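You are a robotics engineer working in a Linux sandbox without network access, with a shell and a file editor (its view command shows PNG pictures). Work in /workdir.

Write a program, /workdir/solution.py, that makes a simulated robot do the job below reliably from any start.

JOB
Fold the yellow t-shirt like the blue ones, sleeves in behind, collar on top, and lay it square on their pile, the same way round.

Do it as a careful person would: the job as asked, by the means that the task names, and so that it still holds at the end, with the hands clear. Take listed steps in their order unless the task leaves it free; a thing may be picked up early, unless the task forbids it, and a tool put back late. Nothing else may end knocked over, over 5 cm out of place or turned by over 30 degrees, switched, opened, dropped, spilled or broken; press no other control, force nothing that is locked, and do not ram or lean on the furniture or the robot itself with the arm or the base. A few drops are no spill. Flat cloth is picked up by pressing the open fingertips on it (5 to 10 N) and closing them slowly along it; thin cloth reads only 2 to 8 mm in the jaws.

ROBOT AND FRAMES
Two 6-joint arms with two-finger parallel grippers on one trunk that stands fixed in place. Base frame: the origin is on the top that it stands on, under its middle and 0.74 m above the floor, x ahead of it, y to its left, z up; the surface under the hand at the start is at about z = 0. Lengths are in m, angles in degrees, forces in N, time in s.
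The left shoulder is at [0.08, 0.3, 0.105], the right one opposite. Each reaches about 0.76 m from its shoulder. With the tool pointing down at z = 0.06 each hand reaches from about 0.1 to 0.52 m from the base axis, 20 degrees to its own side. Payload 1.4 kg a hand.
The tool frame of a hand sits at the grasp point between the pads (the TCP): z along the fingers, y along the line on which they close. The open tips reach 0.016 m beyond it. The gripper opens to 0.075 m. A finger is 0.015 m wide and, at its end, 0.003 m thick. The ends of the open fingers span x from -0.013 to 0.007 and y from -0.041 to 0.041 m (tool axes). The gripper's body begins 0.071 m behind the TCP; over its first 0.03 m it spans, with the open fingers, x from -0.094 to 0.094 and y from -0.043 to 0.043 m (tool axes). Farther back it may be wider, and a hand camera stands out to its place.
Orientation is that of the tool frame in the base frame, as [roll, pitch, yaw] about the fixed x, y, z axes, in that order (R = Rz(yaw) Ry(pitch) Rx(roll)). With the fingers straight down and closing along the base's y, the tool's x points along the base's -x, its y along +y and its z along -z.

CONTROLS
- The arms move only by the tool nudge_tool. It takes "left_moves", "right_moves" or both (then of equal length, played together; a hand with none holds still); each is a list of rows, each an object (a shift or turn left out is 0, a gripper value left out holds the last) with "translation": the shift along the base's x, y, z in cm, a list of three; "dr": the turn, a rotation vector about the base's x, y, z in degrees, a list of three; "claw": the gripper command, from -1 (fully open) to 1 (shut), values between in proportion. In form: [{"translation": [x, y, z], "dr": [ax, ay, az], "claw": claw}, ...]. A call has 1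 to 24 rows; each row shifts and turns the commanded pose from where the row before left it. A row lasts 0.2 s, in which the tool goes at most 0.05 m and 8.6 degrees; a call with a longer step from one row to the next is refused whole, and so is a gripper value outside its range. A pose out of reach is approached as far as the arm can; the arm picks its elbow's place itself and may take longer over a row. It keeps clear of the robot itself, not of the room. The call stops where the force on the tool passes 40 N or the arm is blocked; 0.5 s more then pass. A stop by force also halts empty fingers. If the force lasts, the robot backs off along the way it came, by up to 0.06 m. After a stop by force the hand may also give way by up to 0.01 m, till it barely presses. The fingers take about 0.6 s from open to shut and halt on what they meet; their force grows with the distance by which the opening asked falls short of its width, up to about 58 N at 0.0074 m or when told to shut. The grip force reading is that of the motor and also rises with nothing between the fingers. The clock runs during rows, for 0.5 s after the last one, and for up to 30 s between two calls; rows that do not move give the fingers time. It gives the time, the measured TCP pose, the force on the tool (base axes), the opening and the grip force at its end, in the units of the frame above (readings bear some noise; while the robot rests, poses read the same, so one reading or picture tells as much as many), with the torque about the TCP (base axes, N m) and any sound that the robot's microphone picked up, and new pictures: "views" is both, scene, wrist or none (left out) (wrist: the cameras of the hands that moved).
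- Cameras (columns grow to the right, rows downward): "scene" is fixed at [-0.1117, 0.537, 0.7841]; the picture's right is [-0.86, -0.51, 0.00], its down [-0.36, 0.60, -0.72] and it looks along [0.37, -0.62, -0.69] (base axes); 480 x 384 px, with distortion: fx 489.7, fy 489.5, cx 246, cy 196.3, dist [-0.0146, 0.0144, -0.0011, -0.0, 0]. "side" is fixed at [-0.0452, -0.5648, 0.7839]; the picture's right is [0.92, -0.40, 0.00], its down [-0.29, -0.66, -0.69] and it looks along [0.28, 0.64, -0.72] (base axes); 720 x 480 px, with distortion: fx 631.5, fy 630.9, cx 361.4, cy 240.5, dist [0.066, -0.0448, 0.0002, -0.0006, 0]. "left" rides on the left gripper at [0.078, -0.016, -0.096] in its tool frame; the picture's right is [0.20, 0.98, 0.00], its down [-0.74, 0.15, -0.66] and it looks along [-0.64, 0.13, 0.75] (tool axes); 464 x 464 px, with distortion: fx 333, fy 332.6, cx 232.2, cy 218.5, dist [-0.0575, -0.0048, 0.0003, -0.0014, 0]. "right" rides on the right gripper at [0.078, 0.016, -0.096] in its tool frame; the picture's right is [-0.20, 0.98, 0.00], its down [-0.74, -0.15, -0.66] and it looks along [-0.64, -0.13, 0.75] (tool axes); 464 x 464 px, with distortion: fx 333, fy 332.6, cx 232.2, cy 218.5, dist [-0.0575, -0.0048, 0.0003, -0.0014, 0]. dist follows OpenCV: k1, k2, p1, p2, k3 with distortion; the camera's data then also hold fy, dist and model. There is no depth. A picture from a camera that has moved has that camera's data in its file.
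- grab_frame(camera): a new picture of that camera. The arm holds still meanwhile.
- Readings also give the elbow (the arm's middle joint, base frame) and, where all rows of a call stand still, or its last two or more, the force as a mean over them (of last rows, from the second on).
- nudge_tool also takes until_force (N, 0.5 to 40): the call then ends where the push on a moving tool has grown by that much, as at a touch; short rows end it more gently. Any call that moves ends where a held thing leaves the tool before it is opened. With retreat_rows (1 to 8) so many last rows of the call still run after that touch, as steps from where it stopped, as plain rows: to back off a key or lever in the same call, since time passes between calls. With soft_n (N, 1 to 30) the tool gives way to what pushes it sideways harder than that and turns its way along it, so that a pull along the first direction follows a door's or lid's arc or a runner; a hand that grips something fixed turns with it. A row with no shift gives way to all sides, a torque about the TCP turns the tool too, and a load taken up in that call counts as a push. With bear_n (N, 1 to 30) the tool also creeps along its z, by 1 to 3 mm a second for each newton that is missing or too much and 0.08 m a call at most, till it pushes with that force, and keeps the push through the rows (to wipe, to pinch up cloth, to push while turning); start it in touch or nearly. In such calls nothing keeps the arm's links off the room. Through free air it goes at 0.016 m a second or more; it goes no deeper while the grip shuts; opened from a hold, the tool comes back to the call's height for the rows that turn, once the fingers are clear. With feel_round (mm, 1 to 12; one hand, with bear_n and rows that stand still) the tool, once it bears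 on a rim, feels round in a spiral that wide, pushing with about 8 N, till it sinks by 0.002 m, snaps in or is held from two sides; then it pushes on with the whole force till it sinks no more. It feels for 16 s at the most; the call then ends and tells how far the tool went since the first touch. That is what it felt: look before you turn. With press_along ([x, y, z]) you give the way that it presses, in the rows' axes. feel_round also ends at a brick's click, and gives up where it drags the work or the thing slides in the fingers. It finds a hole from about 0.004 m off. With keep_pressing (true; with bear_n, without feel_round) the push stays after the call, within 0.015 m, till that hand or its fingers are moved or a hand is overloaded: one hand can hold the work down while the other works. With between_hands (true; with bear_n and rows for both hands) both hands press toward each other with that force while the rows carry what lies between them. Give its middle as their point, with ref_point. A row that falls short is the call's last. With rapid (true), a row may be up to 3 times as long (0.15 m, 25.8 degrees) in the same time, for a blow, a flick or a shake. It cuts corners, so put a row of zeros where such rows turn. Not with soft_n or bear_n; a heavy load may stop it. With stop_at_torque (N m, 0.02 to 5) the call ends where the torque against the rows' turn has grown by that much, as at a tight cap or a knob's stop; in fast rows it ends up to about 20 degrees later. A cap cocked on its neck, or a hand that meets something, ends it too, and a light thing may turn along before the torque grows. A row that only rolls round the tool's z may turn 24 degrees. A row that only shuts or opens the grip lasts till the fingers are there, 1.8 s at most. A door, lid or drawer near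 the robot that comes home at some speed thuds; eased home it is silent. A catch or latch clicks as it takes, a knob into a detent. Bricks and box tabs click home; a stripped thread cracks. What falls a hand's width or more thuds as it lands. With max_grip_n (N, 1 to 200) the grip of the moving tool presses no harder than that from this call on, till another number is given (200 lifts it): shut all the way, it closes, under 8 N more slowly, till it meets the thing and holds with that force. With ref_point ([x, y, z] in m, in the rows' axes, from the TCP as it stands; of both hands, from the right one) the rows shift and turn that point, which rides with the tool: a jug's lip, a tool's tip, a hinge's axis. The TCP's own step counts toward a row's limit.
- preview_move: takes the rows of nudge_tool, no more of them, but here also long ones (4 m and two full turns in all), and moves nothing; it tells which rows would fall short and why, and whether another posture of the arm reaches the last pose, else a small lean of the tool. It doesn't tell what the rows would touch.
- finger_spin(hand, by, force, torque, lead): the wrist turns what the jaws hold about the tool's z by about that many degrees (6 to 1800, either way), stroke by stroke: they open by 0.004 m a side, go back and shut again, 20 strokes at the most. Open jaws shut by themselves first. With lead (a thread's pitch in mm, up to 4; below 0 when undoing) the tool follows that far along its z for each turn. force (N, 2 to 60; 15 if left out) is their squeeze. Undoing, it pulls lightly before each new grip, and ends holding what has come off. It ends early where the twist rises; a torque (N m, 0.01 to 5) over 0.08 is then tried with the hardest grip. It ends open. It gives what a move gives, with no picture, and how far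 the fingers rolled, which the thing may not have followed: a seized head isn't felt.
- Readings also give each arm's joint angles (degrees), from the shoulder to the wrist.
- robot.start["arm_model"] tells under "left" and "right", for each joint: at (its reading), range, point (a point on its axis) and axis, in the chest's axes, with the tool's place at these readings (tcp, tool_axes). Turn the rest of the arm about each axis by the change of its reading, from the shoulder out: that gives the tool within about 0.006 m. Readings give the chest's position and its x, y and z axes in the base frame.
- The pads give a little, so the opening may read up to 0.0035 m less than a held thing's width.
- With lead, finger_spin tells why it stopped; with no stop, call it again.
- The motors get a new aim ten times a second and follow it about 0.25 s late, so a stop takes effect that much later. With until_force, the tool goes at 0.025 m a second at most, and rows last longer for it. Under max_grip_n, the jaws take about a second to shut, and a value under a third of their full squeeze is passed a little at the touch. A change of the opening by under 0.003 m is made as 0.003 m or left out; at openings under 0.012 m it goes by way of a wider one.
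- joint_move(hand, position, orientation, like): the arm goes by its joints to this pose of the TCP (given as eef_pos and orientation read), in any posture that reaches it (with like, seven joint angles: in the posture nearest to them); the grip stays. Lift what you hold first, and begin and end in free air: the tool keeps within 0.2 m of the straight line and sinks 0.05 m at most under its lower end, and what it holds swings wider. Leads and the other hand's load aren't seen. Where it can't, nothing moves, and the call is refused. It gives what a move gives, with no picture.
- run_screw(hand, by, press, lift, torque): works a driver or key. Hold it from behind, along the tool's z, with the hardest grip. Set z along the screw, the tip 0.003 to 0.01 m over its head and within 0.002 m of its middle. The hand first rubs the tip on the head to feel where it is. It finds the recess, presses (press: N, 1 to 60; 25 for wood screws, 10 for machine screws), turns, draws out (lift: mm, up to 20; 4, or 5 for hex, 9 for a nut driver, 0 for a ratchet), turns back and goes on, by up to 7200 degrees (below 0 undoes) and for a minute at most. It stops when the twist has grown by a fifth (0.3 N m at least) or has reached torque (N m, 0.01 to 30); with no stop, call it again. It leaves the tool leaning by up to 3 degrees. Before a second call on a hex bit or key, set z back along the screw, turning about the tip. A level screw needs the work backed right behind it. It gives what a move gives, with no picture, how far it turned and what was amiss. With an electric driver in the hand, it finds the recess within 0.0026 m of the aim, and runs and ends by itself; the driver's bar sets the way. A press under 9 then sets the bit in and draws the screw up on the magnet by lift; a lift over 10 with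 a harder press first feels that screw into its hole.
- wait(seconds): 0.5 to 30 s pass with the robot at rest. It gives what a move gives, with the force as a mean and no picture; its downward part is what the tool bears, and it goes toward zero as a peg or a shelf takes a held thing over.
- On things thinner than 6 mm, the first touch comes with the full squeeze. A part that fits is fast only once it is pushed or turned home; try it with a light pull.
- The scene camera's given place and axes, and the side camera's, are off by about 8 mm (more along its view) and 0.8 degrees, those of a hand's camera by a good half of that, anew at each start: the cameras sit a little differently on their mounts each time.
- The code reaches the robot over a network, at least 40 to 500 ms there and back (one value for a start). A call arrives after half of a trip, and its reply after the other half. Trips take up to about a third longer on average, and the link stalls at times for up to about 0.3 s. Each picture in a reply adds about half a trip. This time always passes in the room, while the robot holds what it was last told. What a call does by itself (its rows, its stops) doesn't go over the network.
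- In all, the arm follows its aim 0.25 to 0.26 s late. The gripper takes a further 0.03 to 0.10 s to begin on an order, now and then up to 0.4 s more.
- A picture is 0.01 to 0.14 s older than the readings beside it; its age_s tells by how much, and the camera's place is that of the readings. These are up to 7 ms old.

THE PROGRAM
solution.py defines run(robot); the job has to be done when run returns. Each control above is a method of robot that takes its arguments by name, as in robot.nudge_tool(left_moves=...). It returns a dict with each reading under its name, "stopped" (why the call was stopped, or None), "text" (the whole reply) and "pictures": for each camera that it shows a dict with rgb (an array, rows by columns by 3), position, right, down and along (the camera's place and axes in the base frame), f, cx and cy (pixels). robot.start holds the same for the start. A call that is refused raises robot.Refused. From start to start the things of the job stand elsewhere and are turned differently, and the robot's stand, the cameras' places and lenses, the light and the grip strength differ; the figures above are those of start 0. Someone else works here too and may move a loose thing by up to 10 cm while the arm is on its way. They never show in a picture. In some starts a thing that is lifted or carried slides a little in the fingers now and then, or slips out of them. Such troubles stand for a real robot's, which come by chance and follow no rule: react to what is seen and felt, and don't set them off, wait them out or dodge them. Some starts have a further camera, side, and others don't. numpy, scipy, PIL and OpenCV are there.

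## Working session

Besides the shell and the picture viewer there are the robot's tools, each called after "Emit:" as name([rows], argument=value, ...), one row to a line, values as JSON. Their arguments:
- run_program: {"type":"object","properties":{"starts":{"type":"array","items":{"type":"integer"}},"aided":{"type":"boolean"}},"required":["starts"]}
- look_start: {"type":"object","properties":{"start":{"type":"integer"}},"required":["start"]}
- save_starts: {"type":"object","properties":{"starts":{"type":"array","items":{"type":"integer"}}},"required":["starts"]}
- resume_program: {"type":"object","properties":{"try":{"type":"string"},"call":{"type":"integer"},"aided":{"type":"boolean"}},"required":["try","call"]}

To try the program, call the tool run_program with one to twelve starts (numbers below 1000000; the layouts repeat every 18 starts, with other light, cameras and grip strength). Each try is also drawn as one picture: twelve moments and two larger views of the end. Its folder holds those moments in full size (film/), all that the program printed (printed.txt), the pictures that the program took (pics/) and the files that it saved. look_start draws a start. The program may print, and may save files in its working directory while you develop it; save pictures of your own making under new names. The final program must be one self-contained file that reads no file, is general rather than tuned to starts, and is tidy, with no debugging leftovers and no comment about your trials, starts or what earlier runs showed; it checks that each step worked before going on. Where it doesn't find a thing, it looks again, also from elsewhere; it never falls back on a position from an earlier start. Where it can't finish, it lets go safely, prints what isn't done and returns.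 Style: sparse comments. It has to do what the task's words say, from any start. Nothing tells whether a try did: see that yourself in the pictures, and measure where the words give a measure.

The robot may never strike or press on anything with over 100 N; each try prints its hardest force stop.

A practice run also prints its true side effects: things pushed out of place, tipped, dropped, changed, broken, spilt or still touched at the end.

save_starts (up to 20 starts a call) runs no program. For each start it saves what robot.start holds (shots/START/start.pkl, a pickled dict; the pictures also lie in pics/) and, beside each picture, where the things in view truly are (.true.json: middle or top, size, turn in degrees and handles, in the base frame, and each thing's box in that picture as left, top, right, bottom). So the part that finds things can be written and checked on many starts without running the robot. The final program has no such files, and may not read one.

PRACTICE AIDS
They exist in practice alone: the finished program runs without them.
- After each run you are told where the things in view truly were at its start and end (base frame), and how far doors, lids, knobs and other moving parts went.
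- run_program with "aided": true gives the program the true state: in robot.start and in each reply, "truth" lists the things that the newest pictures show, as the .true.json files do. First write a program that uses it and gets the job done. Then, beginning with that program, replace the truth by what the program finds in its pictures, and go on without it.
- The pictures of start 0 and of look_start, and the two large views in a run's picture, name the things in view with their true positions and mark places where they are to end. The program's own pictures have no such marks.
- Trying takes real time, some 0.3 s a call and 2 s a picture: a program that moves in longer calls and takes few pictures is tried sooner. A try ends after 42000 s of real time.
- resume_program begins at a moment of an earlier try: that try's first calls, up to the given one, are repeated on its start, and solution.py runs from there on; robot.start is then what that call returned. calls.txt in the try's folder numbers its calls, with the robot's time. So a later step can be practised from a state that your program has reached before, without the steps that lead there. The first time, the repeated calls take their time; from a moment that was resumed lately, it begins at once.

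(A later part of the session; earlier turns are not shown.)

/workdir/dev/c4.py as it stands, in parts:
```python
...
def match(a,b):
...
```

```bash
cd /workdir && for s in 363 369 371 374; do echo == $s; grep -n -B6 -A1 "^MISSED" runs/025_start$s/log.txt | grep -v "^--" | cut -c1-230 | head -30; done
```

```text
== 363
267-BY fold -1 cost 8
268-plan {'left': (array([0.251, 0.033]), 120.0), 'right': (array([ 0.135, -0.033]), 120.0)} cost 141 faults [0.02 0.02 0.02 0.01 0.68 0.26 0.2  0.16 0.02] at 12 OK
269-plan {'left': (array([ 0.352, -0.153]), 120.0), 'right': (array([ 0.242, -0.215]), 120.0)} cost 229 faults [0.28 0.05 0.07 0.11 0.46 0.41 0.31 0.35 0.59] at 18 OK
270-  7297 + 38s t=704.9 n=16 l [ 0.342 -0.127  0.051] F[ 3 -3  0] op 0.0450 0 r [ 0.21  -0.223  0.042] F[-1  1  2] op 0.0447 0 
271-COURSE [0.001 0.001]
272-  7335 + 76s t=709.5 n=13 l [ 0.331 -0.125  0.031] F[-2  2  0] op 0.0025 50 r [ 0.213 -0.213  0.032] F[2 1 0] op 0.0000 10 
273:MISSED
274-  7411 + 45s t=711.8 n=1 l [ 0.332 -0.125  0.031] F[ 2 -2 -1] op 0.0750 0 r [ 0.213 -0.214  0.033] F[ 2  1 -1] op 0.0750 0 
284-plan {'left': (array([0.261, 0.024]), 119.0), 'right': (array([ 0.144, -0.041]), 119.0)} cost 137 faults [0.01 0.02 0.02 0.01 0.67 0.25 0.07 0.17 0.05] at 12 OK
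285-plan {'left': (array([ 0.353, -0.152]), 119.0), 'right': (array([ 0.246, -0.213]), 119.0)} cost 214 faults [0.16 0.05 0.07 0.38 0.71 0.31 0.24 0.53 0.7 ] at 5 OK
286-  7517 + 39s t=741.8 n=24 l [ 0.252 -0.056  0.216] F[-5  5 -5] op 0.0453 0 r [ 0.219 -0.177  0.176] F[1 1 2] op 0.0445 0 
287-  7556 + 10s t=745.8 n=12 l [ 0.345 -0.119  0.051] F[-6  6 -2] op 0.0453 0 r [ 0.229 -0.216  0.043] F[0 0 2] op 0.0445 0 
288-COURSE [0.001 0.003]
289-  7565 + 52s t=749.8 n=12 l [ 0.339 -0.116  0.023] F[ 5 -6  0] op 0.0000 26 r [ 0.223 -0.216  0.033] F[-2  0 -2] op 0.0046 12 
290:MISSED
291-  7617 + 47s t=752.0 n=1 l [ 0.339 -0.116  0.027] F[ 4 -5  1] op 0.0744 0 r [ 0.222 -0.216  0.033] F[-1 -1 -2] op 0.0750 0 
302-plan {'left': (array([0.271, 0.016]), 119.0), 'right': (array([ 0.153, -0.048]), 119.0)} cost 135 faults [0.01 0.02 0.03 0.01 0.67 0.26 0.15 0.17 0.05] at 12 OK
303-plan {'left': (array([ 0.355, -0.153]), 119.0), 'right': (array([ 0.25 , -0.212]), 119.0)} cost 223 faults [0.15 0.06 0.02 0.38 0.72 0.34 0.39 0.49 0.82] at 14 OK
304-  7736 + 32s t=783.4 n=24 l [ 0.309 -0.042  0.192] F[1 0 0] op 0.0451 0 r [ 0.226 -0.167  0.17 ] F[2 0 2] op 0.0450 0 
305-  7768 + 10s t=787.4 n=12 l [ 0.347 -0.12   0.048] F[-6  6 -1] op 0.0451 0 r [ 0.233 -0.215  0.042] F[1 0 4] op 0.0450 0 
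306-COURSE [0.003 0.003]
307-  7779 + 57s t=791.4 n=12 l [ 0.341 -0.117  0.022] F[ 1 -2  0] op 0.0000 24 r [ 0.227 -0.215  0.031] F[-2 -1 -2] op 0.0036 53 
308:MISSED
309-  7835 + 46s t=793.6 n=1 l [ 0.342 -0.117  0.027] F[ 2 -2  0] op 0.0748 0 r [ 0.226 -0.216  0.031] F[-1 -1 -1] op 0.0750 0 
320-plan {'left': (array([0.274, 0.014]), 118.0), 'right': (array([ 0.156, -0.049]), 118.0)} cost 136 faults [0.01 0.02 0.01 0.01 0.67 0.25 0.12 0.18 0.06] at 12 OK
321-plan {'left': (array([ 0.357, -0.155]), 118.0), 'right': (array([ 0.252, -0.215]), 118.0)} cost 222 faults [0.15 0.05 0.06 0.38 0.71 0.3  0.21 0.47 0.81] at 14 OK
322-  7958 + 40s t=825.3 n=24 l [ 0.275 -0.043  0.207] F[-4  3 -4] op 0.0454 0 r [ 0.228 -0.174  0.167] F[3 0 4] op 0.0445 0 
323-  7998 + 11s t=829.4 n=12 l [ 0.35  -0.123  0.046] F[-5  4 -1] op 0.0454 0 r [ 0.234 -0.217  0.04 ] F[-2  0  0] op 0.0445 0 
324-COURSE [0.002 0.003]
325-  8009 + 51s t=833.4 n=12 l [ 0.342 -0.12   0.023] F[ 6 -6  0] op 0.0000 16 r [ 0.227 -0.218  0.031] F[-1 -2 -3] op 0.0040 53 
== 369
134-BY fold -1 cost 2
135-plan {'left': (array([0.169, 0.041]), -120.0), 'right': (array([ 0.285, -0.026]), -120.0)} cost 101 faults [0.02 0.01 0.01 0.02 0.6  0.16 0.07 0.1  0.03] at 12 OK
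136-plan {'left': (array([0.271, 0.208]), -120.0), 'right': (array([0.388, 0.159]), -120.0)} cost 136 faults [0.04 0.03 0.03 0.14 0.52 0.25 0.17 0.25 0.6 ] at 18 OK
137-  3990 + 34s t=355.0 n=14 l [0.257 0.208 0.049] F[ 0 -1  3] op 0.0449 0 r [0.389 0.135 0.053] F[2 1 0] op 0.0449 0 
138-COURSE [0.002 0.001]
139-  4024 + 91s t=358.1 n=12 l [0.25  0.204 0.037] F[ 1  1 -1] op 0.0000 42 r [0.375 0.134 0.033] F[6 6 1] op 0.0025 42 
140:MISSED
141-  4115 + 35s t=359.4 n=1 l [0.25  0.204 0.037] F[ 0  0 -1] op 0.0750 0 r [0.375 0.133 0.035] F[3 2 0] op 0.0750 0 
150-BY fold -1 cost 2
151-plan {'left': (array([0.17 , 0.044]), -118.0), 'right': (array([ 0.289, -0.019]), -118.0)} cost 100 faults [0.02 0.01 0.02 0.01 0.61 0.17 0.11 0.1  0.03] at 12 OK
152-plan {'left': (array([0.256, 0.193]), -118.0), 'right': (array([0.377, 0.158]), -118.0)} cost 111 faults [0.03 0.03 0.   0.14 0.49 0.25 0.66 0.21 0.54] at 18 OK
153-  4203 + 26s t=379.3 n=24 l [0.242 0.191 0.049] F[0 1 2] op 0.0454 0 r [0.374 0.133 0.052] F[-1  0  1] op 0.0452 0 
154-COURSE [0.003 0.003]
155-  4229 + 83s t=382.4 n=12 l [0.236 0.188 0.035] F[-1  3 -3] op 0.0000 39 r [0.364 0.134 0.032] F[7 7 0] op 0.0041 18 
156:MISSED
157-  4312 + 31s t=383.7 n=1 l [0.237 0.187 0.037] F[ 0  1 -2] op 0.0748 0 r [0.364 0.135 0.034] F[4 2 1] op 0.0750 0 
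166-BY fold -1 cost 2
167-plan {'left': (array([0.167, 0.041]), -119.0), 'right': (array([ 0.284, -0.023]), -119.0)} cost 100 faults [0.01 0.01 0.02 0.01 0.61 0.16 0.06 0.1  0.03] at 12 OK
168-plan {'left': (array([0.256, 0.192]), -119.0), 'right': (array([0.37 , 0.149]), -119.0)} cost 95 faults [0.02 0.03 0.   0.11 0.53 0.25 0.72 0.17 0.42] at 18 OK
169-  4408 + 34s t=408.4 n=24 l [0.239 0.19  0.049] F[-1  0  2] op 0.0451 0 r [0.37  0.126 0.055] F[1 2 0] op 0.0454 0 
170-COURSE [0.003 0.001]
171-  4442 +101s t=411.6 n=12 l [0.234 0.188 0.035] F[ 3  0 -1] op 0.0000 2 r [0.358 0.126 0.032] F[4 4 0] op 0.0034 54 
172:MISSED
173-  4543 + 44s t=412.9 n=1 l [0.234 0.187 0.036] F[ 0  1 -1] op 0.0745 0 r [0.359 0.125 0.034] F[2 2 0] op 0.0750 0 
182-BY fold -1 cost 2
183-plan {'left': (array([0.166, 0.04 ]), -118.0), 'right': (array([ 0.284, -0.023]), -118.0)} cost 101 faults [0.01 0.01 0.02 0.01 0.61 0.17 0.07 0.1  0.03] at 12 OK
184-plan {'left': (array([0.251, 0.186]), -118.0), 'right': (array([0.367, 0.148]), -118.0)} cost 91 faults [0.02 0.03 0.01 0.11 0.49 0.25 0.66 0.16 0.4 ] at 18 OK
185-  4645 + 28s t=435.2 n=24 l [0.235 0.183 0.05 ] F[ 2 -1  2] op 0.0451 0 r [0.366 0.126 0.056] F[-9 -7 -1] op 0.0449 0 
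186-COURSE [0.005 0.001]
187-  4673 + 73s t=438.4 n=12 l [0.232 0.181 0.036] F[-1  2 -2] op 0.0000 43 r [0.353 0.124 0.036] F[8 7 1] op 0.0043 45 
== 371
136-plan {'left': (array([0.278, 0.152]), 57.0), 'right': (array([0.39 , 0.078]), 57.0)} cost 258 faults [0.03 0.02 0.02 0.15 0.68 0.21 0.19 0.26 0.61] at 12 OK
137-plan {'left': (array([ 0.163, -0.031]), 57.0), 'right': (array([ 0.27 , -0.097]), 57.0)} cost 108 faults [0.12 0.02 0.02 0.08 0.68 0.24 0.13 0.07 0.17] at 3 OK
138-  4471 + 31s t=380.5 n=24 l [ 0.217 -0.003  0.197] F[ 2 -2  2] op 0.0446 0 r [ 0.259 -0.124  0.205] F[-2 -1  0] op 0.0452 0 
139-  4502 + 14s t=384.9 n=16 l [ 0.168 -0.015  0.049] F[ 0 -1  3] op 0.0446 0 r [ 0.283 -0.093  0.049] F[-2 -1  1] op 0.0452 0 
140-COURSE [0.002 0.001]
141-  4516 + 80s t=388.6 n=12 l [ 0.169 -0.005  0.029] F[ 0  0 -2] op 0.0000 7 r [ 0.287 -0.089  0.037] F[-2 -2  0] op 0.0000 0 stopped in row 12 (left hand): the held thing left the tool; the commanded pose is now the measured on
142:MISSED
143-  4596 + 22s t=390.5 n=1 l [ 0.169 -0.005  0.029] F[0 1 1] op 0.0749 0 r [ 0.287 -0.089  0.038] F[0 1 0] op 0.0749 0 
154-BY fold 1 cost 33
155-plan {'left': (array([0.274, 0.148]), 57.0), 'right': (array([0.385, 0.074]), 57.0)} cost 260 faults [ 0.04  0.02  0.06  0.12  0.7   0.21 -0.11  0.27  0.63] at 12 OK
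156-plan {'left': (array([ 0.163, -0.03 ]), 57.0), 'right': (array([ 0.268, -0.094]), 57.0)} cost 111 faults [ 0.16  0.03  0.02  0.06  0.72  0.23 -0.12  0.09  0.21] at 3 OK
157-  4674 + 26s t=415.6 n=20 l [ 0.165 -0.013  0.051] F[0 0 2] op 0.0448 0 r [ 0.283 -0.088  0.047] F[-2  0  2] op 0.0448 0 
158-COURSE [0.001 0.001]
159-  4700 + 59s t=419.2 n=12 l [ 0.17  -0.004  0.03 ] F[-1  0 -3] op 0.0000 0 r [ 0.286 -0.083  0.038] F[-3 -3  0] op 0.0015 21 
160:MISSED
161-  4759 + 32s t=420.9 n=1 l [ 0.17  -0.005  0.032] F[ 0 -2 -2] op 0.0747 0 r [ 0.286 -0.083  0.036] F[-1  0  0] op 0.0750 0 
170-BY fold 1 cost 33
171-plan {'left': (array([0.274, 0.148]), 57.0), 'right': (array([0.386, 0.074]), 57.0)} cost 260 faults [ 0.04  0.02  0.05  0.12  0.7   0.2  -0.12  0.28  0.64] at 12 OK
172-plan {'left': (array([ 0.167, -0.028]), 57.0), 'right': (array([ 0.273, -0.085]), 57.0)} cost 110 faults [ 0.17  0.03  0.02  0.07  0.73  0.21 -0.03  0.08  0.2 ] at 3 OK
173-  4839 + 26s t=443.2 n=20 l [ 0.17  -0.01   0.049] F[0 1 3] op 0.0448 0 r [ 0.287 -0.081  0.046] F[2 1 1] op 0.0446 0 
174-COURSE [0.001 0.002]
175-  4865 + 69s t=446.4 n=12 l [ 0.171 -0.015  0.02 ] F[0 1 1] op 0.0000 45 r [ 0.293 -0.069  0.021] F[ 0 -1  1] op 0.0030 59 stopped in row 9 (left hand): the held thing left the tool; the commanded pose is now the measured one
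176:MISSED
177-  4934 + 48s t=448.1 n=1 l [ 0.17  -0.018  0.021] F[ 2 -1  0] op 0.0750 0 r [ 0.302 -0.058  0.025] F[2 1 1] op 0.0749 0 
== 374
129-plan {'left': (array([0.289, 0.078]), 47.0), 'right': (array([ 0.386, -0.013]), 47.0)} cost 218 faults [0.01 0.15 0.03 0.01 0.68 0.29 0.53 0.23 0.19] at 35 OK
130-plan {'left': (array([ 0.147, -0.078]), 47.0), 'right': (array([ 0.241, -0.162]), 47.0)} cost 75 faults [0.02 0.01 0.02 0.04 0.7  0.19 0.34 0.1  0.25] at 17 OK
131-  4189 + 30s t=366.8 n=24 l [ 0.163 -0.024  0.236] F[1 1 1] op 0.0450 0 r [ 0.23  -0.158  0.191] F[0 0 1] op 0.0453 0 
132-  4218 + 11s t=370.8 n=16 l [ 0.142 -0.068  0.05 ] F[0 1 1] op 0.0450 0 r [ 0.257 -0.158  0.049] F[-1  0  2] op 0.0453 0 
133-COURSE [0.001 0.002]
134-  4229 + 84s t=374.2 n=12 l [ 0.146 -0.061  0.031] F[ 0 -1 -2] op 0.0000 6 r [ 0.26  -0.156  0.036] F[ 0 -1  0] op 0.0020 14 stopped in row 12 (left hand): the held thing left the tool; the commanded pose is now the measured o
135:MISSED
136-  4314 + 33s t=375.6 n=1 l [ 0.146 -0.061  0.03 ] F[ 0  0 -1] op 0.0750 0 r [ 0.26  -0.156  0.036] F[ 0  1 -1] op 0.0750 0 
149-plan {'left': (array([0.281, 0.076]), 47.0), 'right': (array([ 0.378, -0.016]), 47.0)} cost 237 faults [0.03 0.17 0.03 0.01 0.65 0.32 0.42 0.23 0.21] at 35 OK
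150-plan {'left': (array([ 0.147, -0.074]), 47.0), 'right': (array([ 0.233, -0.162]), 47.0)} cost 81 faults [ 0.03  0.01  0.02  0.03  0.7   0.19 -0.01  0.13  0.34] at 17 OK
151-  4410 + 25s t=402.6 n=24 l [ 0.169 -0.035  0.22 ] F[0 1 0] op 0.0445 0 r [ 0.219 -0.146  0.193] F[1 0 3] op 0.0450 0 
152-  4435 + 11s t=406.6 n=16 l [ 0.143 -0.063  0.05 ] F[1 0 1] op 0.0445 0 r [ 0.252 -0.156  0.048] F[-1 -1  2] op 0.0450 0 
153-COURSE [0.002 0.003]
154-  4447 + 77s t=409.8 n=12 l [ 0.147 -0.058  0.033] F[ 0  0 -3] op 0.0000 16 r [ 0.254 -0.154  0.04 ] F[-3 -2 -1] op 0.0035 19 
155:MISSED
156-  4524 + 40s t=411.2 n=1 l [ 0.147 -0.058  0.034] F[0 0 0] op 0.0750 0 r [ 0.254 -0.154  0.038] F[0 0 0] op 0.0747 0 
167-plan {'left': (array([0.241, 0.04 ]), 50.0), 'right': (array([ 0.344, -0.046]), 50.0)} cost 232 faults [0.03 0.17 0.03 0.02 0.65 0.32 0.42 0.22 0.2 ] at 35 OK
168-plan {'left': (array([ 0.113, -0.121]), 50.0), 'right': (array([ 0.209, -0.202]), 50.0)} cost 85 faults [0.06 0.01 0.02 0.06 0.68 0.2  0.13 0.1  0.17] at 0 OK
169-plan {'left': (array([ 0.14 , -0.092]), 50.0), 'right': (array([ 0.235, -0.167]), 50.0)} cost 61 faults [0.04 0.04 0.01 0.14 0.67 0.27 0.28 0.13 0.29] at 13 OK
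170-  4635 + 31s t=439.8 n=20 l [ 0.135 -0.086  0.052] F[ 0 -2  3] op 0.0445 0 r [ 0.249 -0.16   0.053] F[-1 -1  2] op 0.0453 0 
171-COURSE [0.003 0.004]
172-  4666 + 73s t=443.0 n=12 l [ 0.139 -0.079  0.028] F[ 0 -1 -3] op 0.0000 41 r [ 0.249 -0.157  0.038] F[-1  0 -2] op 0.0030 54 
173:MISSED
174-  4739 + 40s t=444.6 n=1 l [ 0.14  -0.079  0.031] F[ 0  1 -2] op 0.0750 0 r [ 0.249 -0.157  0.039] F[ 0  0 -1] op 0.0750 0 
```

```bash
cd /workdir && cat dev/c85.py; ls runs/025_start369/pics | wc -l; ls runs/025_start369/pics | tail -150 | head -80 | tr '\n' ' '; grep -n "355.0\|358.1\|379.3\|382.4" runs/025_start369/calls.txt | cut -c1-160
```

```text
"""zoomed views of the cloth at steps"""
exec(open('/workdir/dev/use.py').read())
run=sys.argv[1]; H=int(sys.argv[2]); ims=[]; R=float(os.environ.get('R',.26))
for a in sys.argv[3:]:
    s,r=a.split(':'); r=[int(x) for x in r.split('_')]
    for n in range(r[0],r[-1]+1):
        rig,V,d=undump(f'/workdir/runs/{run}_start{s}/step{n}.pkl'); im=show(fused(V,.01+.04*(1-rig.pile.outside(GRID)/float(os.environ.get('DROOP',.003))).clip(0,1)))
        edge(im,TO_STAND<0,(0,0,0)); edge(im,rig.pile.outside(GRID)<0,(255,200,0))
        f=f'/workdir/runs/{run}_start{s}/step{n+1}.pkl'
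        if os.path.exists(f):
            for g in (pickle.load(open(f,'rb'))['grasps'] or {}).values(): cv2.arrowedLine(im,tuple(px(g[0]-.03*g[1]).tolist()),tuple(px(g[0]).tolist()),(255,0,0),1,tipLength=.3)
        im=cv2.resize(crop(im,d['centre'],R),(H,H),interpolation=cv2.INTER_CUBIC); cv2.putText(im,'%s.%d'%(s,n),(3,16),0,.55,(255,255,255),2); ims.append(im)
mont(ims,'/workdir/v/a.png',int(os.environ.get('C',6)),H)
872
165_right.json 165_right.png 165_scene.json 165_scene.png 166_left.json 166_left.png 166_right.json 166_right.png 166_scene.json 166_scene.png 168_left.json 168_left.png 168_right.json 168_right.png 169_left.json 169_left.png 169_right.json 169_right.png 170_left.json 170_left.png 170_right.json 170_right.png 170_scene.json 170_scene.png 171_left.json 171_left.png 171_right.json 171_right.png 171_scene.json 171_scene.png 172_left.json 172_left.png 172_right.json 172_right.png 172_scene.json 172_scene.png 173_left.json 173_left.png 173_right.json 173_right.png 173_scene.json 173_scene.png 174_left.json 174_left.png 174_right.json 174_right.png 174_scene.json 174_scene.png 175_left.json 175_left.png 175_right.json 175_right.png 175_scene.json 175_scene.png 176_left.json 176_left.png 176_right.json 176_right.png 176_scene.json 176_scene.png 178_left.json 178_left.png 178_right.json 178_right.png 179_left.json 179_left.png 179_right.json 179_right.png 180_left.json 180_left.png 180_right.json 180_right.png 180_scene.json 180_scene.png 181_left.json 181_left.png 181_right.json 181_right.png 181_scene.json 181_scene.png 68:68 355.0 s nudge_tool
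69:69 358.1 s nudge_tool
74:74 379.3 s nudge_tool
75:75 382.4 s nudge_tool
```

```bash
cd /workdir && ls runs/025_start369/pics | grep png | awk -F_ '$1>=66 && $1<=76' | tr '\n' ' '; R=.22 C=4 OMP_NUM_THREADS=1 python3 dev/c85.py 025 330 369:8_9 363:14_15 371:8_9 374:8_9
```

```text
066_left.png 066_right.png 067_left.png 067_right.png 068_left.png 068_right.png 068_scene.png 069_left.png 069_right.png 069_scene.png 070_left.png 070_right.png 070_scene.png 071_left.png 071_right.png 071_scene.png 072_left.png 072_right.png 072_scene.png 074_left.png 074_right.png 075_left.png 075_right.png 076_left.png 076_right.png 076_scene.png 
```

View /workdir/v/a.png

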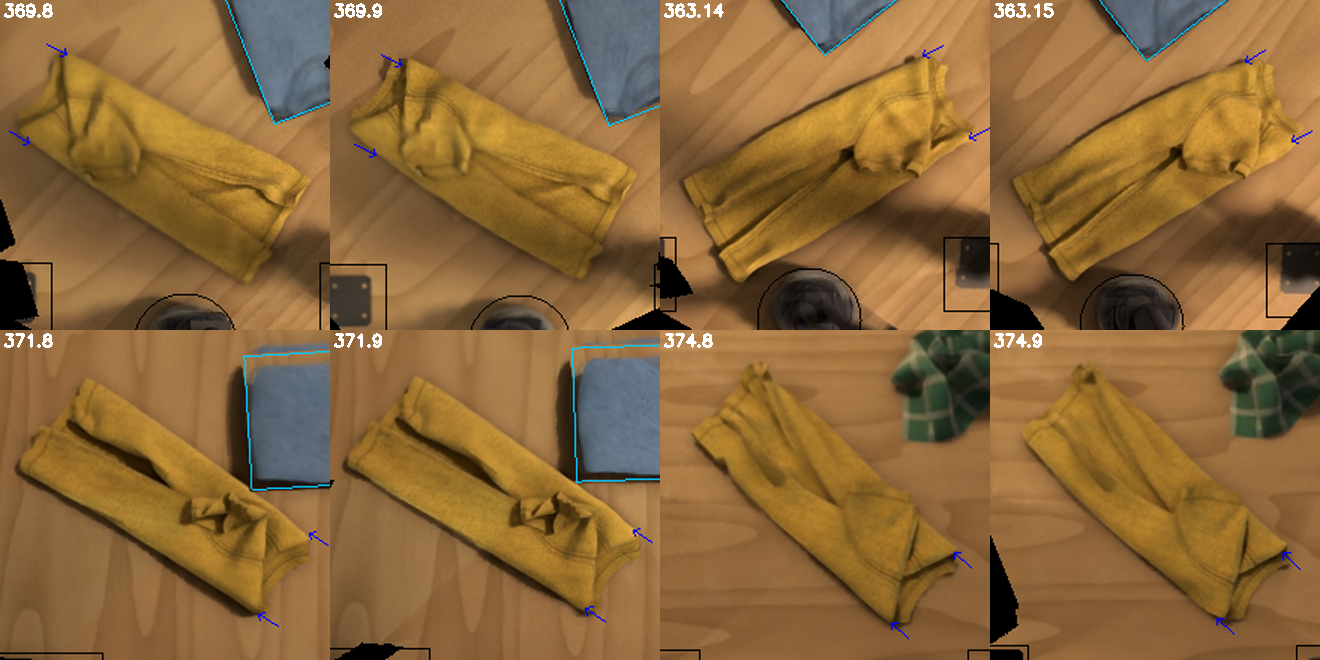

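```bash
cd /workdir && cat dev/c87.py && OMP_NUM_THREADS=1 timeout 200 python3 dev/c86.py 023 024 025 | cut -c1-220
```

```text
"""hand poses in the carries, relative to the line between the hands"""
exec(open('/workdir/dev/use.py').read())
import re
@lru_cache(None)
def mount(s,h):
    st=pickle.load(open(f'/workdir/shots/{s%18}/start.pkl','rb')); v=View(h,st); p0,R0,_=forward(h,v.joints); return v.axes@R0,(v.eye-p0)@R0
def pose(f,s,h):
    j=json.load(open(f)); A,e=mount(s,h); u,_,w=np.linalg.svd([j[a] for a in ('right','down','along')]); R=(u@w).T@A
    return inverse(h,np.array(j['position'])-R@e,R)
OUT={}
for run in sys.argv[1:]:
  for d in sorted(glob.glob(f'/workdir/runs/{run}_start*/')):
    s=int(d[-4:-1]); L=open(d+'log.txt').read().split('NOTE ')[1:]; e=pickle.load(open(d+'step0.pkl','rb'))['errors']; off=np.concatenate([JOINT_DOUBT*e[h][:6] for h in HANDS]); PS=None
    for n,b in enumerate(L):
        l=[x for x in b.split('\n') if x.startswith('PACKET') and ' mis ' in x]
        if not l or 'BY collar' in ([x for x in L[n-1].split('\n') if x.startswith('BY')] or [''])[-1]: continue
        if PS is None:
            PS={int(f.split('/')[-1][:3]):np.r_[pose(f,s,'left'),pose(f.replace('_left','_right'),s,'right')] for f in sorted(glob.glob(d+'pics/*_left.json'))[1:] if os.path.exists(f.replace('_left','_right'))}
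        rows=[x for x in L[n-1].split('\n') if ' op 0.00' in x]; G=pickle.load(open(d+f'step{n}.pkl','rb'))['grasps']; sg=np.sign(across(unit(G['left'][0]-G['right'][0]))@G['left'][1]); o='%d.%-2d w%s '%(s,n,l[0].replace('[',' ').split()[3][:5] if l[0].replace('[',' ').replace(']',' ').split()[3] else '')
        o='%d.%-2d w%.3f'%(s,n,float(l[0].replace('[',' ').replace(']',' ').split()[3])); ks=[]
        for x in rows:
            p=np.array(re.findall(r' l \[([^\]]*)\]',x)[0].split(),float); k=min(PS,key=lambda k:dist(forward('left',PS[k][:6])[0],p)); q=PS[k]+off; ks.append(k)
            T=tips(q)+np.array([.004*e[h][6:9] for h in HANDS]); u=unit(at(T[0]-T[1])); v=sg*at(across(u)); o+=' | z%.2f s%.3f'%(T[:,2].mean(),dist(*T))
            for h,qq in zip(HANDS,(q[:6],q[6:])):
                R=forward(h,qq)[1]; y=R[:,1]*np.sign(R[:,1]@v); out=u*SIDE[h]
                o+=' [%3.0f %3.0f %3.0f]'%(np.degrees(np.arctan2(y@out,y@v)),np.degrees(np.arcsin(R[:,2]@out)),np.degrees(np.arcsin(R[:,2]@v)))
        print(o); OUT[s,n]=(d,ks)
pickle.dump(OUT,open('/tmp/carries.pkl','wb'))
293 9 OK collar 1 cost 2 turn 180  142 faults [0.04 0.04 0.16 0.11 0.54 0.21 0.53 0.21 0.33] at  ['0.0055', '0.0074'] ['0.0053', '0.0044']  0.68 
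296 9 OK fold -1 cost 45 turn 126  192 faults [0.02 0.02 0.04 0.02 0.68 0.3  0.19 0.24 0.29] at  ['0.0053', '0.0084'] ['0.0038', '0.0080']  0.88 
302 27 OK fold 1 cost 82 turn 141  376 faults [0.1  0.1  0.08 0.22 0.77 0.3  0.37 0.32 0.47] at  ['0.0074', '0.0018'] ['0.0067', '0.0018']  0.37 
307 8 -- collar 1 cost 23 turn -29  355 faults [0.15 0.05 0.16 0.18 0.78 0.3  0.33 0.33 0.82] at  ['0.0041', '0.0061'] ['0.0037', '0.0054']  1.44 
309 11 OK collar 1 cost 7 turn -89  214 faults [0.03 0.01 0.02 0.08 0.7  0.25 0.32 0.34 0.8 ] at  ['0.0046', '0.0042'] ['0.0044', '0.0037']  0.69 
313 18 OK fold 1 cost 81 turn -164  355 faults [0.2  0.04 0.14 0.19 0.75 0.33 0.34 0.39 0.8 ] at  ['0.0055', '0.0067'] ['0.0049', '0.0061']  0.92 
316 13 OK collar 1 cost 11 turn -57  299 faults [0.14 0.16 0.14 0.12 0.8  0.22 0.44 0.33 0.44] at  ['0.0065', '0.0055'] ['0.0050', '0.0040']  0.98 
319 13 OK fold 1 cost 26 turn 16  88 faults [0.01 0.03 0.01 0.02 0.62 0.32 0.07 0.08 0.05] at 3 ['0.0070', '0.0079'] ['0.0070', '0.0077']  0.36 
322 11 OK fold -1 cost 67 turn 136  291 faults [0.14 0.06 0.04 0.01 0.68 0.28 0.48 0.29 0.62] at  ['0.0076', '0.0065'] ['0.0040', '0.0061']  0.54 
326 13 -- fold -1 cost 18 turn 146  216 faults [0.01 0.01 0.02 0.02 0.63 0.32 0.12 0.31 0.42] at  ['0.0037', '0.0037'] ['0.0027', '0.0034']  1.64 [0.41 0.46 0.34 1.64 0.64] 
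329 14 OK fold -1 cost 1 turn -6  127 faults [0.01 0.01 0.01 0.02 0.64 0.16 0.11 0.19 0.19] at  ['0.0072', '0.0051'] ['0.0048', '0.0048']  0.81 [0.36 0.05 0.34 0.81 0.49] 
335 20 -- fold -1 cost 3 turn 26  257 faults [0.07 0.02 0.07 0.05 0.39 0.18 0.42 0.27 0.38] at  ['0.0080', '0.0061'] ['0.0053', '0.0061']  1.18 [0.85 1.18 1.17 0.83 1.09] 
345 18 -- fold -1 cost 38 turn 81  110 faults [0.01 0.02 0.02 0.01 0.68 0.22 0.16 0.15 0.05] at  ['0.0043', '0.0039'] ['0.0031', '0.0035']  1.44 [0.65 0.   0.28 1.44 0.45] 
350 15 OK fold -1 cost 47 turn 136  197 faults [0.01 0.02 0.07 0.02 0.67 0.31 0.16 0.22 0.21] at  ['0.0031', '0.0045'] ['0.0026', '0.0043']  0.82 [0.67 0.82 0.53 0.66 0.47] 
357 11 OK fold 1 cost 39 turn 32  213 faults [0.06 0.01 0.04 0.11 0.73 0.17 0.12 0.22 0.16] at  ['0.0035', '0.0019'] ['0.0032', '0.0019']  0.76 [0.47 0.15 0.66 0.76 0.74] 
359 16 OK fold 1 cost 35 turn -40  223 faults [0.07 0.03 0.04 0.05 0.65 0.19 0.34 0.22 0.08] at  ['0.0065', '0.0022'] ['0.0061', '0.0018']  0.98 [0.98 0.46 0.8  0.87 0.45] 
360 15 -- fold -1 cost 24 turn 33  595 faults [0.5  0.18 0.09 0.43 0.22 0.31 0.74 0.52 0.9 ] at  ['0.0027', '0.0022'] ['0.0027', '0.0019']  2.48 [1.85 0.41 2.46 2.48 1.09] 
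361 14 -- fold 1 cost 127 turn 151  518 faults [0.07 0.04 0.07 0.15 0.78 0.39 0.59 0.51 0.98] at  ['0.0059', '0.0039'] ['0.0053', '0.0031']  2.28 [1.96 0.05 2.28 1.43 1.09] 
362 12 OK fold -1 cost 21 turn 150  237 faults [0.05 0.02 0.02 0.06 0.67 0.33 0.17 0.42 0.67] at  ['0.0027', '0.0065'] ['0.0020', '0.0061']  0.84 [0.59 0.15 0.77 0.84 0.71] 
364 20 -- fold 1 cost 23 turn -142  318 faults [0.05 0.03 0.02 0.22 0.73 0.2  0.21 0.37 0.8 ] at  ['0.0018', '0.0029'] ['0.0018', '0.0023']  1.07 [0.79 0.62 1.07 0.81 0.55] 
366 16 -- fold -1 cost 14 turn 128  403 faults [0.13 0.05 0.03 0.2  0.87 0.31 0.49 0.41 0.69] at  ['0.0027', '0.0053'] ['0.0022', '0.0046']  1.76 [1.38 1.08 1.76 1.55 0.73] 
367 10 -- fold 1 cost 56 turn -170  402 faults [0.07 0.06 0.2  0.13 0.77 0.37 0.44 0.45 0.93] at  ['0.0051', '0.0048'] ['0.0048', '0.0045']  2.13 [1.72 0.21 2.13 1.38 0.64] 
370 10 OK fold -1 cost 14 turn 135  225 faults [0.11 0.03 0.04 0.14 0.69 0.27 0.08 0.25 0.33] at  ['0.0031', '0.0077'] ['0.0025', '0.0056']  0.92 [0.88 0.51 0.92 0.5  0.39] 
370 25 -- fold 1 cost 3 turn -45  271 faults [0.01 0.05 0.05 0.01 0.43 0.19 0.41 0.2  0.03] at  ['0.0049', '0.0016'] ['0.0043', '0.0014']  1.48 [1.29 0.21 1.48 1.28 0.91] 
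371 13 OK fold 1 cost 33 turn -148  253 faults [0.03 0.02 0.06 0.14 0.67 0.22 0.16 0.28 0.61] at  ['0.0030', '0.0059'] ['0.0027', '0.0051']  0.92 [0.82 0.87 0.74 0.92 0.6 ] 
374 13 -- fold 1 cost 4 turn -41  191 faults [0.01 0.18 0.02 0.01 0.67 0.22 0.55 0.2  0.18] at  ['0.0064', '0.0027'] ['0.0060', '0.0022']  1.49 [1.05 0.46 1.49 1.06 0.6 ] 
```

```bash
cd /workdir && OMP_NUM_THREADS=1 timeout 200 python3 dev/c87.py 024 025 | cut -c1-240; python3 dev/ops.py 024 324 326 329 335 336 337 342 344 345 350 357 359 | grep -o "MISSED [A-Z]*\|HALF\|TOW" | sort | uniq -c; python3 dev/ops.py 023 288 290 293 296 299 302 307 309 313 316 319 322 | grep -o "MISSED [A-Z]*\|HALF\|TOW" | sort | uniq -c
```

```text
326.13 w0.177 | z0.02 s0.131 [ -4 -22  -3] [  3 -19   1] | z0.22 s0.133 [ -8 -22 -15] [  4 -24   2] | z0.18 s0.135 [  5 -41  18] [-32  11 -17] | z0.06 s0.137 [ -3 -32  20] [-20  12 -18]
329.14 w0.161 | z0.02 s0.131 [  2 -22   0] [ -3 -22  -3] | z0.22 s0.133 [ -0 -47   7] [-18   9 -16] | z0.06 s0.133 [  1 -33  15] [ -8   3  -6]
335.20 w0.186 | z0.02 s0.130 [ 14 -13   4] [-12  -5  -1] | z0.23 s0.133 [  0 -34  22] [ 10  14 -21] | z0.13 s0.132 [ 10 -49  22] [  2  25 -14] | z0.06 s0.127 [-13 -59  -7] [ 14  25  -9]
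345.18 w0.163 | z0.02 s0.133 [  0 -24  -2] [ -1 -20  -0] | z0.21 s0.137 [ -1 -26  -7] [ -2 -23  -2] | z0.13 s0.138 [  0 -24   5] [  1 -13 -16] | z0.06 s0.138 [ -1 -25  10] [  1 -13 -24]
350.15 w0.179 | z0.02 s0.130 [ -7 -24  -4] [  6 -19   1] | z0.23 s0.132 [-10 -18 -19] [  6 -25   2] | z0.20 s0.131 [ -1 -39   9] [-18  10 -25] | z0.07 s0.131 [ -6 -32  14] [ -7  13 -31]
357.11 w0.160 | z0.02 s0.133 [ 16 -18   5] [ -3 -29  -3] | z0.24 s0.140 [ -2   4  39] [  6 -34   2] | z0.14 s0.143 [  7   2  25] [  2 -37   2] | z0.06 s0.140 [ 15  -7  10] [  2 -35   1]
359.16 w0.180 | z0.02 s0.131 [  1 -10  -0] [ -5 -22  -2] | z0.23 s0.133 [-14  20  35] [  1 -33  -5] | z0.07 s0.135 [ -0  23  29] [ -1 -34 -26] | z0.06 s0.139 [  1  23  29] [ -0 -34 -27]
360.15 w0.232 | z0.02 s0.128 [-27   1  -4] [-26 -11   0] | z0.25 s0.137 [ -3 -23  21] [  9  15 -25] | z0.14 s0.137 [  2 -17  26] [ 10  21 -28] | z0.06 s0.139 [ -2 -15  22] [  6  15 -28]
361.14 w0.206 | z0.02 s0.127 [ -4 -30  -6] [ 43 -12  17] | z0.23 s0.128 [ -4 -28  -5] [ 12 -12  35] | z0.23 s0.130 [  7  22  57] [-13 -37  -8] | z0.06 s0.133 [ 38  24  52] [ -1 -34  -3]
362.12 w0.165 | z0.02 s0.130 [ -4 -24  -3] [  9 -19   4] | z0.22 s0.133 [ -9 -20 -19] [  6 -26   4] | z0.19 s0.129 [  2 -44  15] [-30  10 -18] | z0.06 s0.134 [ -8 -34  17] [-15  10 -19]
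364.20 w0.185 | z0.02 s0.134 [ -4 -16  -3] [ 11 -26  10] | z0.24 s0.138 [ -4 -21  16] [ 12 -41  22] | z0.24 s0.140 [ -3  20  59] [  3 -27  -2] | z0.06 s0.144 [ 28  20  55] [  6 -29   1]
366.16 w0.209 | z0.02 s0.130 [-32   3   2] [  1 -36   5] | z0.24 s0.134 [-20  11 -20] [ 11 -43  18] | z0.24 s0.132 [ 13 -52  12] [-20  16 -17] | z0.07 s0.131 [ -3 -34  16] [ -5  -3   5]
367.10 w0.205 | z0.02 s0.133 [ -1 -30  -4] [ 38 -15  14] | z0.24 s0.137 [ -4 -25 -14] [ 16 -15  33] | z0.24 s0.129 [  2  11  44] [ -3 -44   2] | z0.06 s0.132 [ 17   8  31] [  2 -32  -6]
370.10 w0.171 | z0.02 s0.131 [ -4 -24  -3] [ 13 -24   8] | z0.21 s0.135 [ -3 -23 -11] [ -3 -27  -9] | z0.11 s0.137 [  5 -27  12] [  2  -2 -40] | z0.06 s0.140 [  0 -26  16] [  2  -2 -50]
370.25 w0.203 | z0.01 s0.126 [  6 -16   3] [ -5 -17  -2] | z0.23 s0.132 [ -9  17  38] [ -4 -26 -11] | z0.11 s0.138 [ -2  21  26] [ -2  -1 -41] | z0.06 s0.137 [  4  22  20] [ -3  -3 -50]
371.13 w0.185 | z0.02 s0.130 [ -4 -24  -2] [  8 -21   7] | z0.23 s0.133 [ -5 -26   8] [ 10 -27  27] | z0.23 s0.142 [ -3  16  58] [ -1 -27   1] | z0.06 s0.144 [ 24  12  58] [  3 -27   3]
374.13 w0.176 | z0.02 s0.131 [  4 -19   0] [ -5 -24  -2] | z0.22 s0.137 [  8 -20  12] [  0 -36  30] | z0.13 s0.135 [  8   1   6] [ -0 -60   5] | z0.06 s0.137 [ 10   6   0] [ -3 -50  -4]
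      7 HALF
      7 MISSED 
      1 MISSED HALF
      2 MISSED TOW
      8 TOW
      9 HALF
     12 MISSED 
     11 TOW
```

View /workdir/v/a.png

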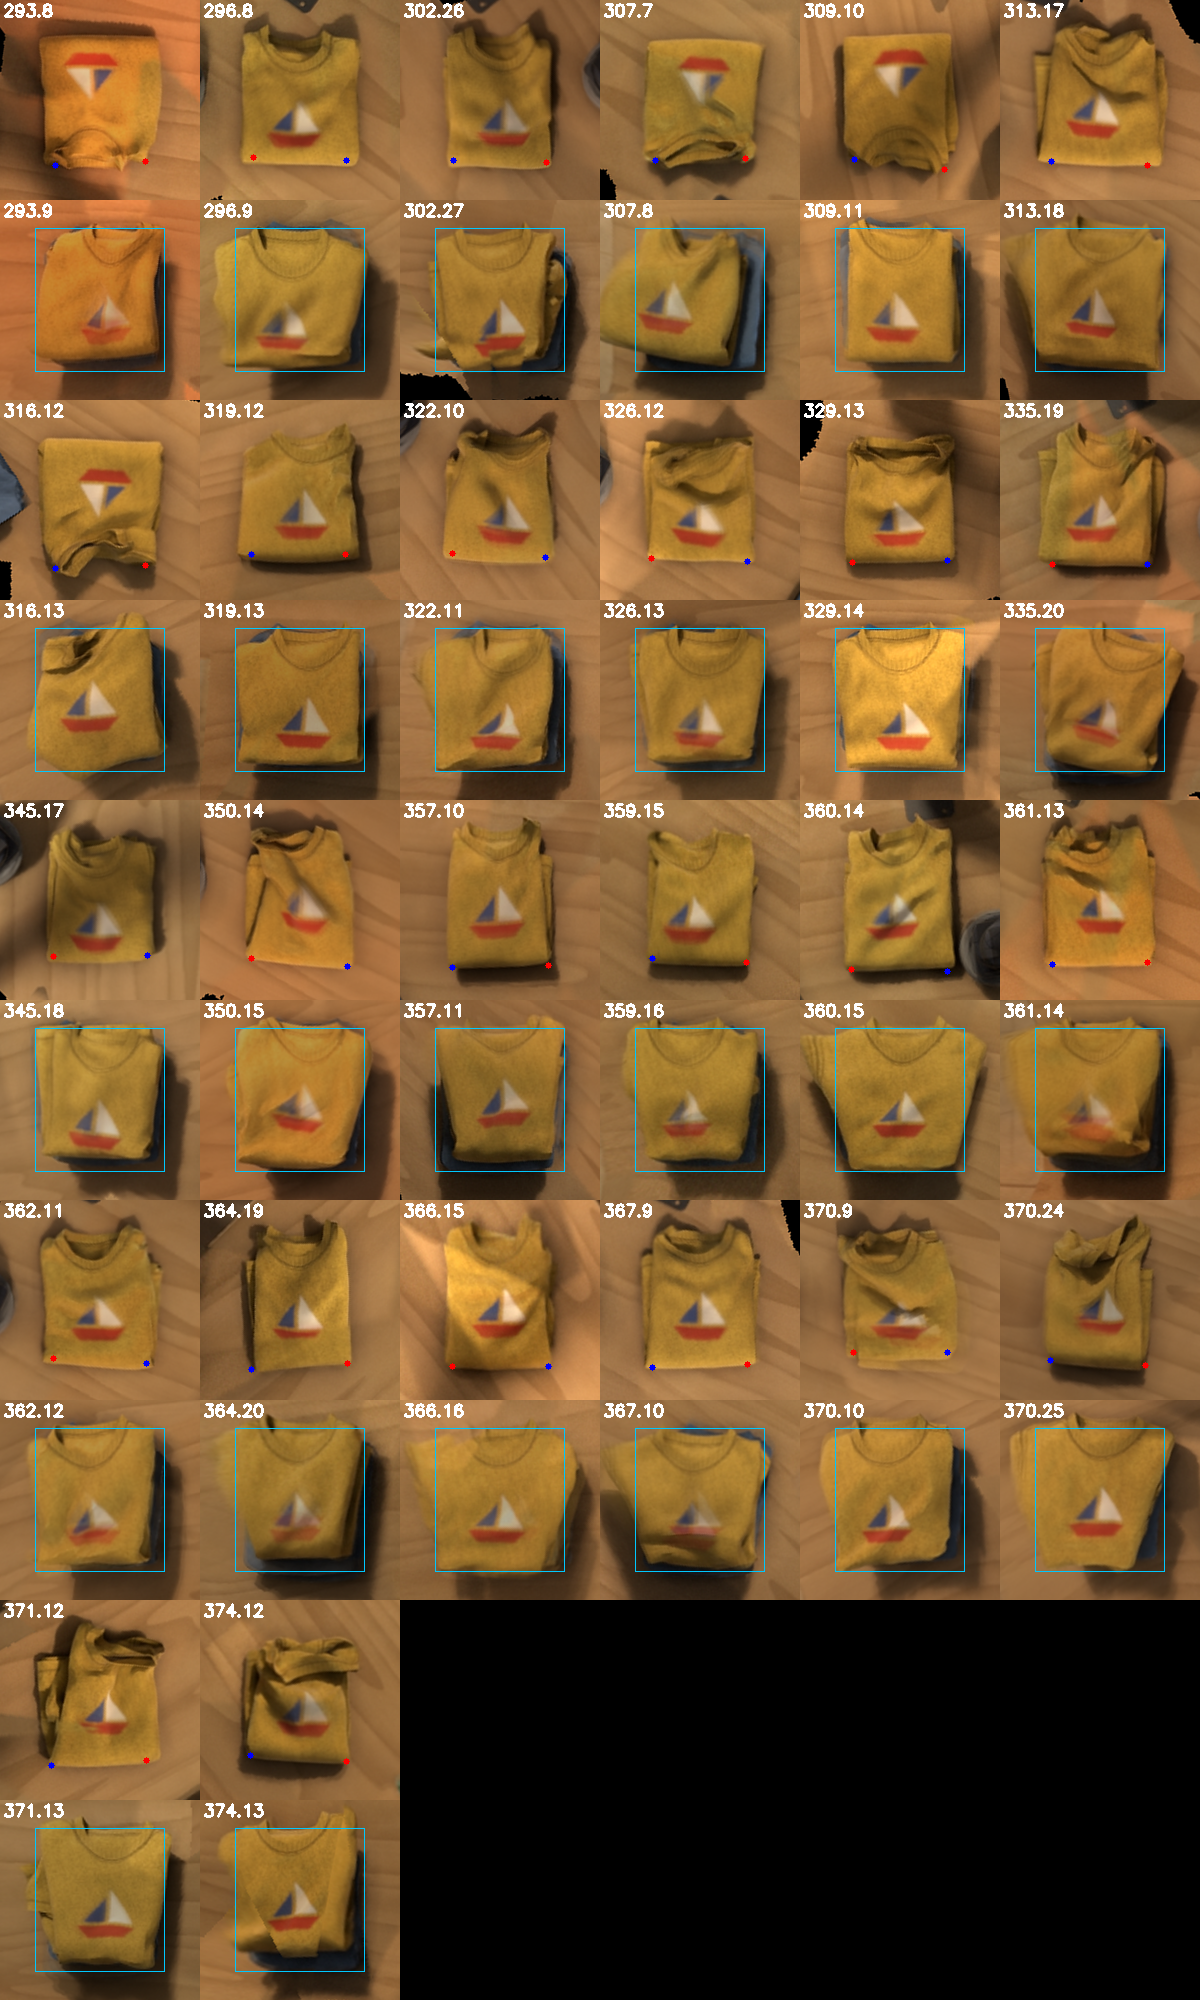

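```bash
cd /workdir && cat > dev/c88.py <<'E'
"""time split of a run"""
import sys,glob,re,numpy as np
for d in sorted(glob.glob(f'/workdir/runs/{sys.argv[1]}_start*/')):
    L=open(d+'log.txt').read().split('\n'); rows=[]; 
    for l in L:
        m=re.match(r'\s+(\d+) \+\s*(\d+)s t=([\d.]+) n=(\d+).*?op ([\d.]+).*op ([\d.]+)',l)
        if m: rows.append([float(x) for x in m.groups()])
    r=np.array(rows); cpu=[float(x) for x in re.findall(r'cpu (\d+)','\n'.join(L))]; n=len(cpu)
    hold=(r[:,4:].min(1)<.02); ready=(r[:,4:].min(1)<.06)&~hold; free=~hold&~ready
    print(d[-4:-1],'ops',n,'total %.0f calls %.0f (hold %.0f ready %.0f free %.0f) cpu %.0f simclock %.0f rows %.0f'%(r[-1,0]+r[-1,1],r[:,1].sum(),r[hold,1].sum(),r[ready,1].sum(),r[free,1].sum(),cpu[-1],r[-1,2],r[:,3].sum()*.2))
E
python3 dev/c88.py 025; sed -n 95,135p runs/025_start367/log.txt | cut -c1-200
```

```text
360 ops 21 total 9221 calls 8566 (hold 5532 ready 2173 free 861) cpu 403 simclock 840 rows 448
361 ops 18 total 9244 calls 6895 (hold 4515 ready 1727 free 653) cpu 2012 simclock 776 rows 388
362 ops 13 total 6688 calls 6346 (hold 4475 ready 1263 free 608) cpu 162 simclock 555 rows 301
363 ops 23 total 9484 calls 8932 (hold 5435 ready 2333 free 1164) cpu 336 simclock 976 rows 454
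364 ops 22 total 9853 calls 9298 (hold 6053 ready 2325 free 920) cpu 341 simclock 881 rows 455
366 ops 21 total 9397 calls 8417 (hold 5553 ready 2114 free 750) cpu 654 simclock 847 rows 458
367 ops 22 total 9344 calls 8270 (hold 5588 ready 1888 free 794) cpu 871 simclock 873 rows 489
369 ops 26 total 9060 calls 8578 (hold 5730 ready 1711 free 1137) cpu 264 simclock 902 rows 537
370 ops 27 total 10132 calls 9680 (hold 6412 ready 2207 free 1061) cpu 276 simclock 973 rows 578
371 ops 14 total 6367 calls 5991 (hold 4068 ready 1195 free 728) cpu 152 simclock 557 rows 308
372 ops 21 total 9472 calls 9006 (hold 6165 ready 2104 free 737) cpu 244 simclock 909 rows 503
374 ops 24 total 9394 calls 8986 (hold 6123 ready 1877 free 986) cpu 217 simclock 875 rows 536
plan {'left': (array([0.23 , 0.038]), 121.0), 'right': (array([ 0.115, -0.031]), 121.0)} cost 693 faults [0.06 0.05 0.09 0.13 0.72 2.06 0.5  0.79 1.27] at 15 NO
BY fold -1 cost 76
plan {'left': (array([0.227, 0.036]), 121.0), 'right': (array([ 0.117, -0.029]), 121.0)} cost 721 faults [0.09 0.05 0.09 0.14 0.72 2.07 0.44 0.81 1.34] at 15 NO
HALVING -0.18 cost 116
BY fold 1 cost 71
plan {'left': (array([ 0.132, -0.061]), 121.0), 'right': (array([0.248, 0.008]), 121.0)} cost 452 faults [0.06 0.05 0.04 0.09 0.69 0.37 0.45 0.58 1.41] at 35 NO
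BY fold 1 cost 71
plan {'left': (array([ 0.135, -0.059]), 121.0), 'right': (array([0.245, 0.006]), 121.0)} cost 451 faults [0.06 0.05 0.03 0.11 0.7  0.36 0.45 0.59 1.42] at 35 NO
BY fold -1 cost 76
plan {'left': (array([0.248, 0.008]), 121.0), 'right': (array([ 0.132, -0.061]), 121.0)} cost 1181 faults [1.02 0.18 0.16 0.85 0.76 1.58 1.53 0.81 0.46] at 3 NO
BY fold -1 cost 76
plan {'left': (array([0.245, 0.006]), 121.0), 'right': (array([ 0.135, -0.059]), 121.0)} cost 1249 faults [1.11 0.19 0.17 0.86 0.76 1.61 1.67 0.8  0.5 ] at 3 NO
HALVING -0.25 cost 149
BY fold 1 cost 67
plan {'left': (array([ 0.097, -0.001]), 121.0), 'right': (array([0.212, 0.068]), 121.0)} cost 489 faults [0.08 0.05 0.04 0.1  0.59 0.36 0.52 0.68 1.67] at 35 NO
BY fold 1 cost 67
plan {'left': (array([0.099, 0.001]), 121.0), 'right': (array([0.209, 0.066]), 121.0)} cost 483 faults [0.07 0.05 0.07 0.09 0.59 0.37 0.47 0.7  1.66] at 35 NO
BY fold -1 cost 87
plan {'left': (array([0.212, 0.068]), 121.0), 'right': (array([ 0.097, -0.001]), 121.0)} cost 917 faults [0.58 0.19 0.1  0.31 0.76 2.07 0.88 0.85 1.4 ] at 12 NO
BY fold -1 cost 87
plan {'left': (array([0.209, 0.066]), 121.0), 'right': (array([0.099, 0.001]), 121.0)} cost 906 faults [0.57 0.19 0.11 0.28 0.73 2.08 0.84 0.84 1.37] at 12 NO
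HALVING -0.14 cost 179
BY fold -1 cost 76
plan {'left': (array([ 0.266, -0.022]), 121.0), 'right': (array([ 0.15 , -0.091]), 121.0)} cost 1269 faults [0.08 0.58 2.66 0.01 0.67 1.51 6.36 0.51 1.06] at 32 NO
BY fold -1 cost 76
plan {'left': (array([ 0.263, -0.024]), 121.0), 'right': (array([ 0.153, -0.089]), 121.0)} cost 2841 faults [0.96 0.48 1.72 0.01 0.67 1.66 2.46 0.65 1.62] at 31 NO
BY fold 1 cost 81
plan {'left': (array([ 0.15 , -0.091]), 121.0), 'right': (array([ 0.266, -0.022]), 121.0)} cost 588 faults [0.16 0.05 0.03 0.48 0.68 0.38 0.39 0.7  1.75] at 35 NO
BY fold 1 cost 81
plan {'left': (array([ 0.153, -0.089]), 121.0), 'right': (array([ 0.263, -0.024]), 121.0)} cost 527 faults [0.13 0.05 0.04 0.32 0.7  0.37 0.59 0.62 1.5 ] at 35 NO
HALVING 0.00 cost 181
BY fold -1 cost 80
plan {'left': (array([ 0.337, -0.143]), 121.0), 'right': (array([ 0.222, -0.211]), 121.0)} cost 532 faults [0.04 0.04 0.06 0.09 0.57 0.3  0.73 0.47 0.53] at 12 OK
plan {'left': (array([ 0.438, -0.319]), 121.0), 'right': (array([ 0.336, -0.395]), 121.0)} cost 1594 faults [0.84 0.15 0.03 0.42 1.47 0.53 1.27 0.68 1.67] at 2 NO
plan {'left': (array([ 0.336, -0.395]), 121.0), 'right': (array([ 0.438, -0.319]), 121.0)} cost 2573 faults [1.26 0.22 0.2  1.22 1.62 0.57 1.98 0.68 1.71] at 2 NO
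HALVING -0.04 cost 191
BY fold -1 cost 78
plan {'left': (array([ 0.319, -0.113]), 121.0), 'right': (array([ 0.204, -0.181]), 121.0)} cost 599 faults [0.05 0.18 0.07 0.07 0.49 0.28 0.19 0.52 0.71] at 12 OK
plan {'left': (array([ 0.422, -0.293]), 121.0), 'right': (array([ 0.314, -0.358]), 121.0)} cost 944 faults [0.44 0.08 0.02 0.64 1.28 0.44 0.27 0.67 1.59] at 2 NO
plan {'left': (array([ 0.314, -0.358]), 121.0), 'right': (array([ 0.422, -0.293]), 121.0)} cost 1409 faults [0.88 0.15 0.09 0.37 1.31 0.73 0.46 0.8  1.28] at 2 NO
SLIDE cost 117 limit 250 side 0 by -1 [-0.04 -0.  ] turn 0.00
```

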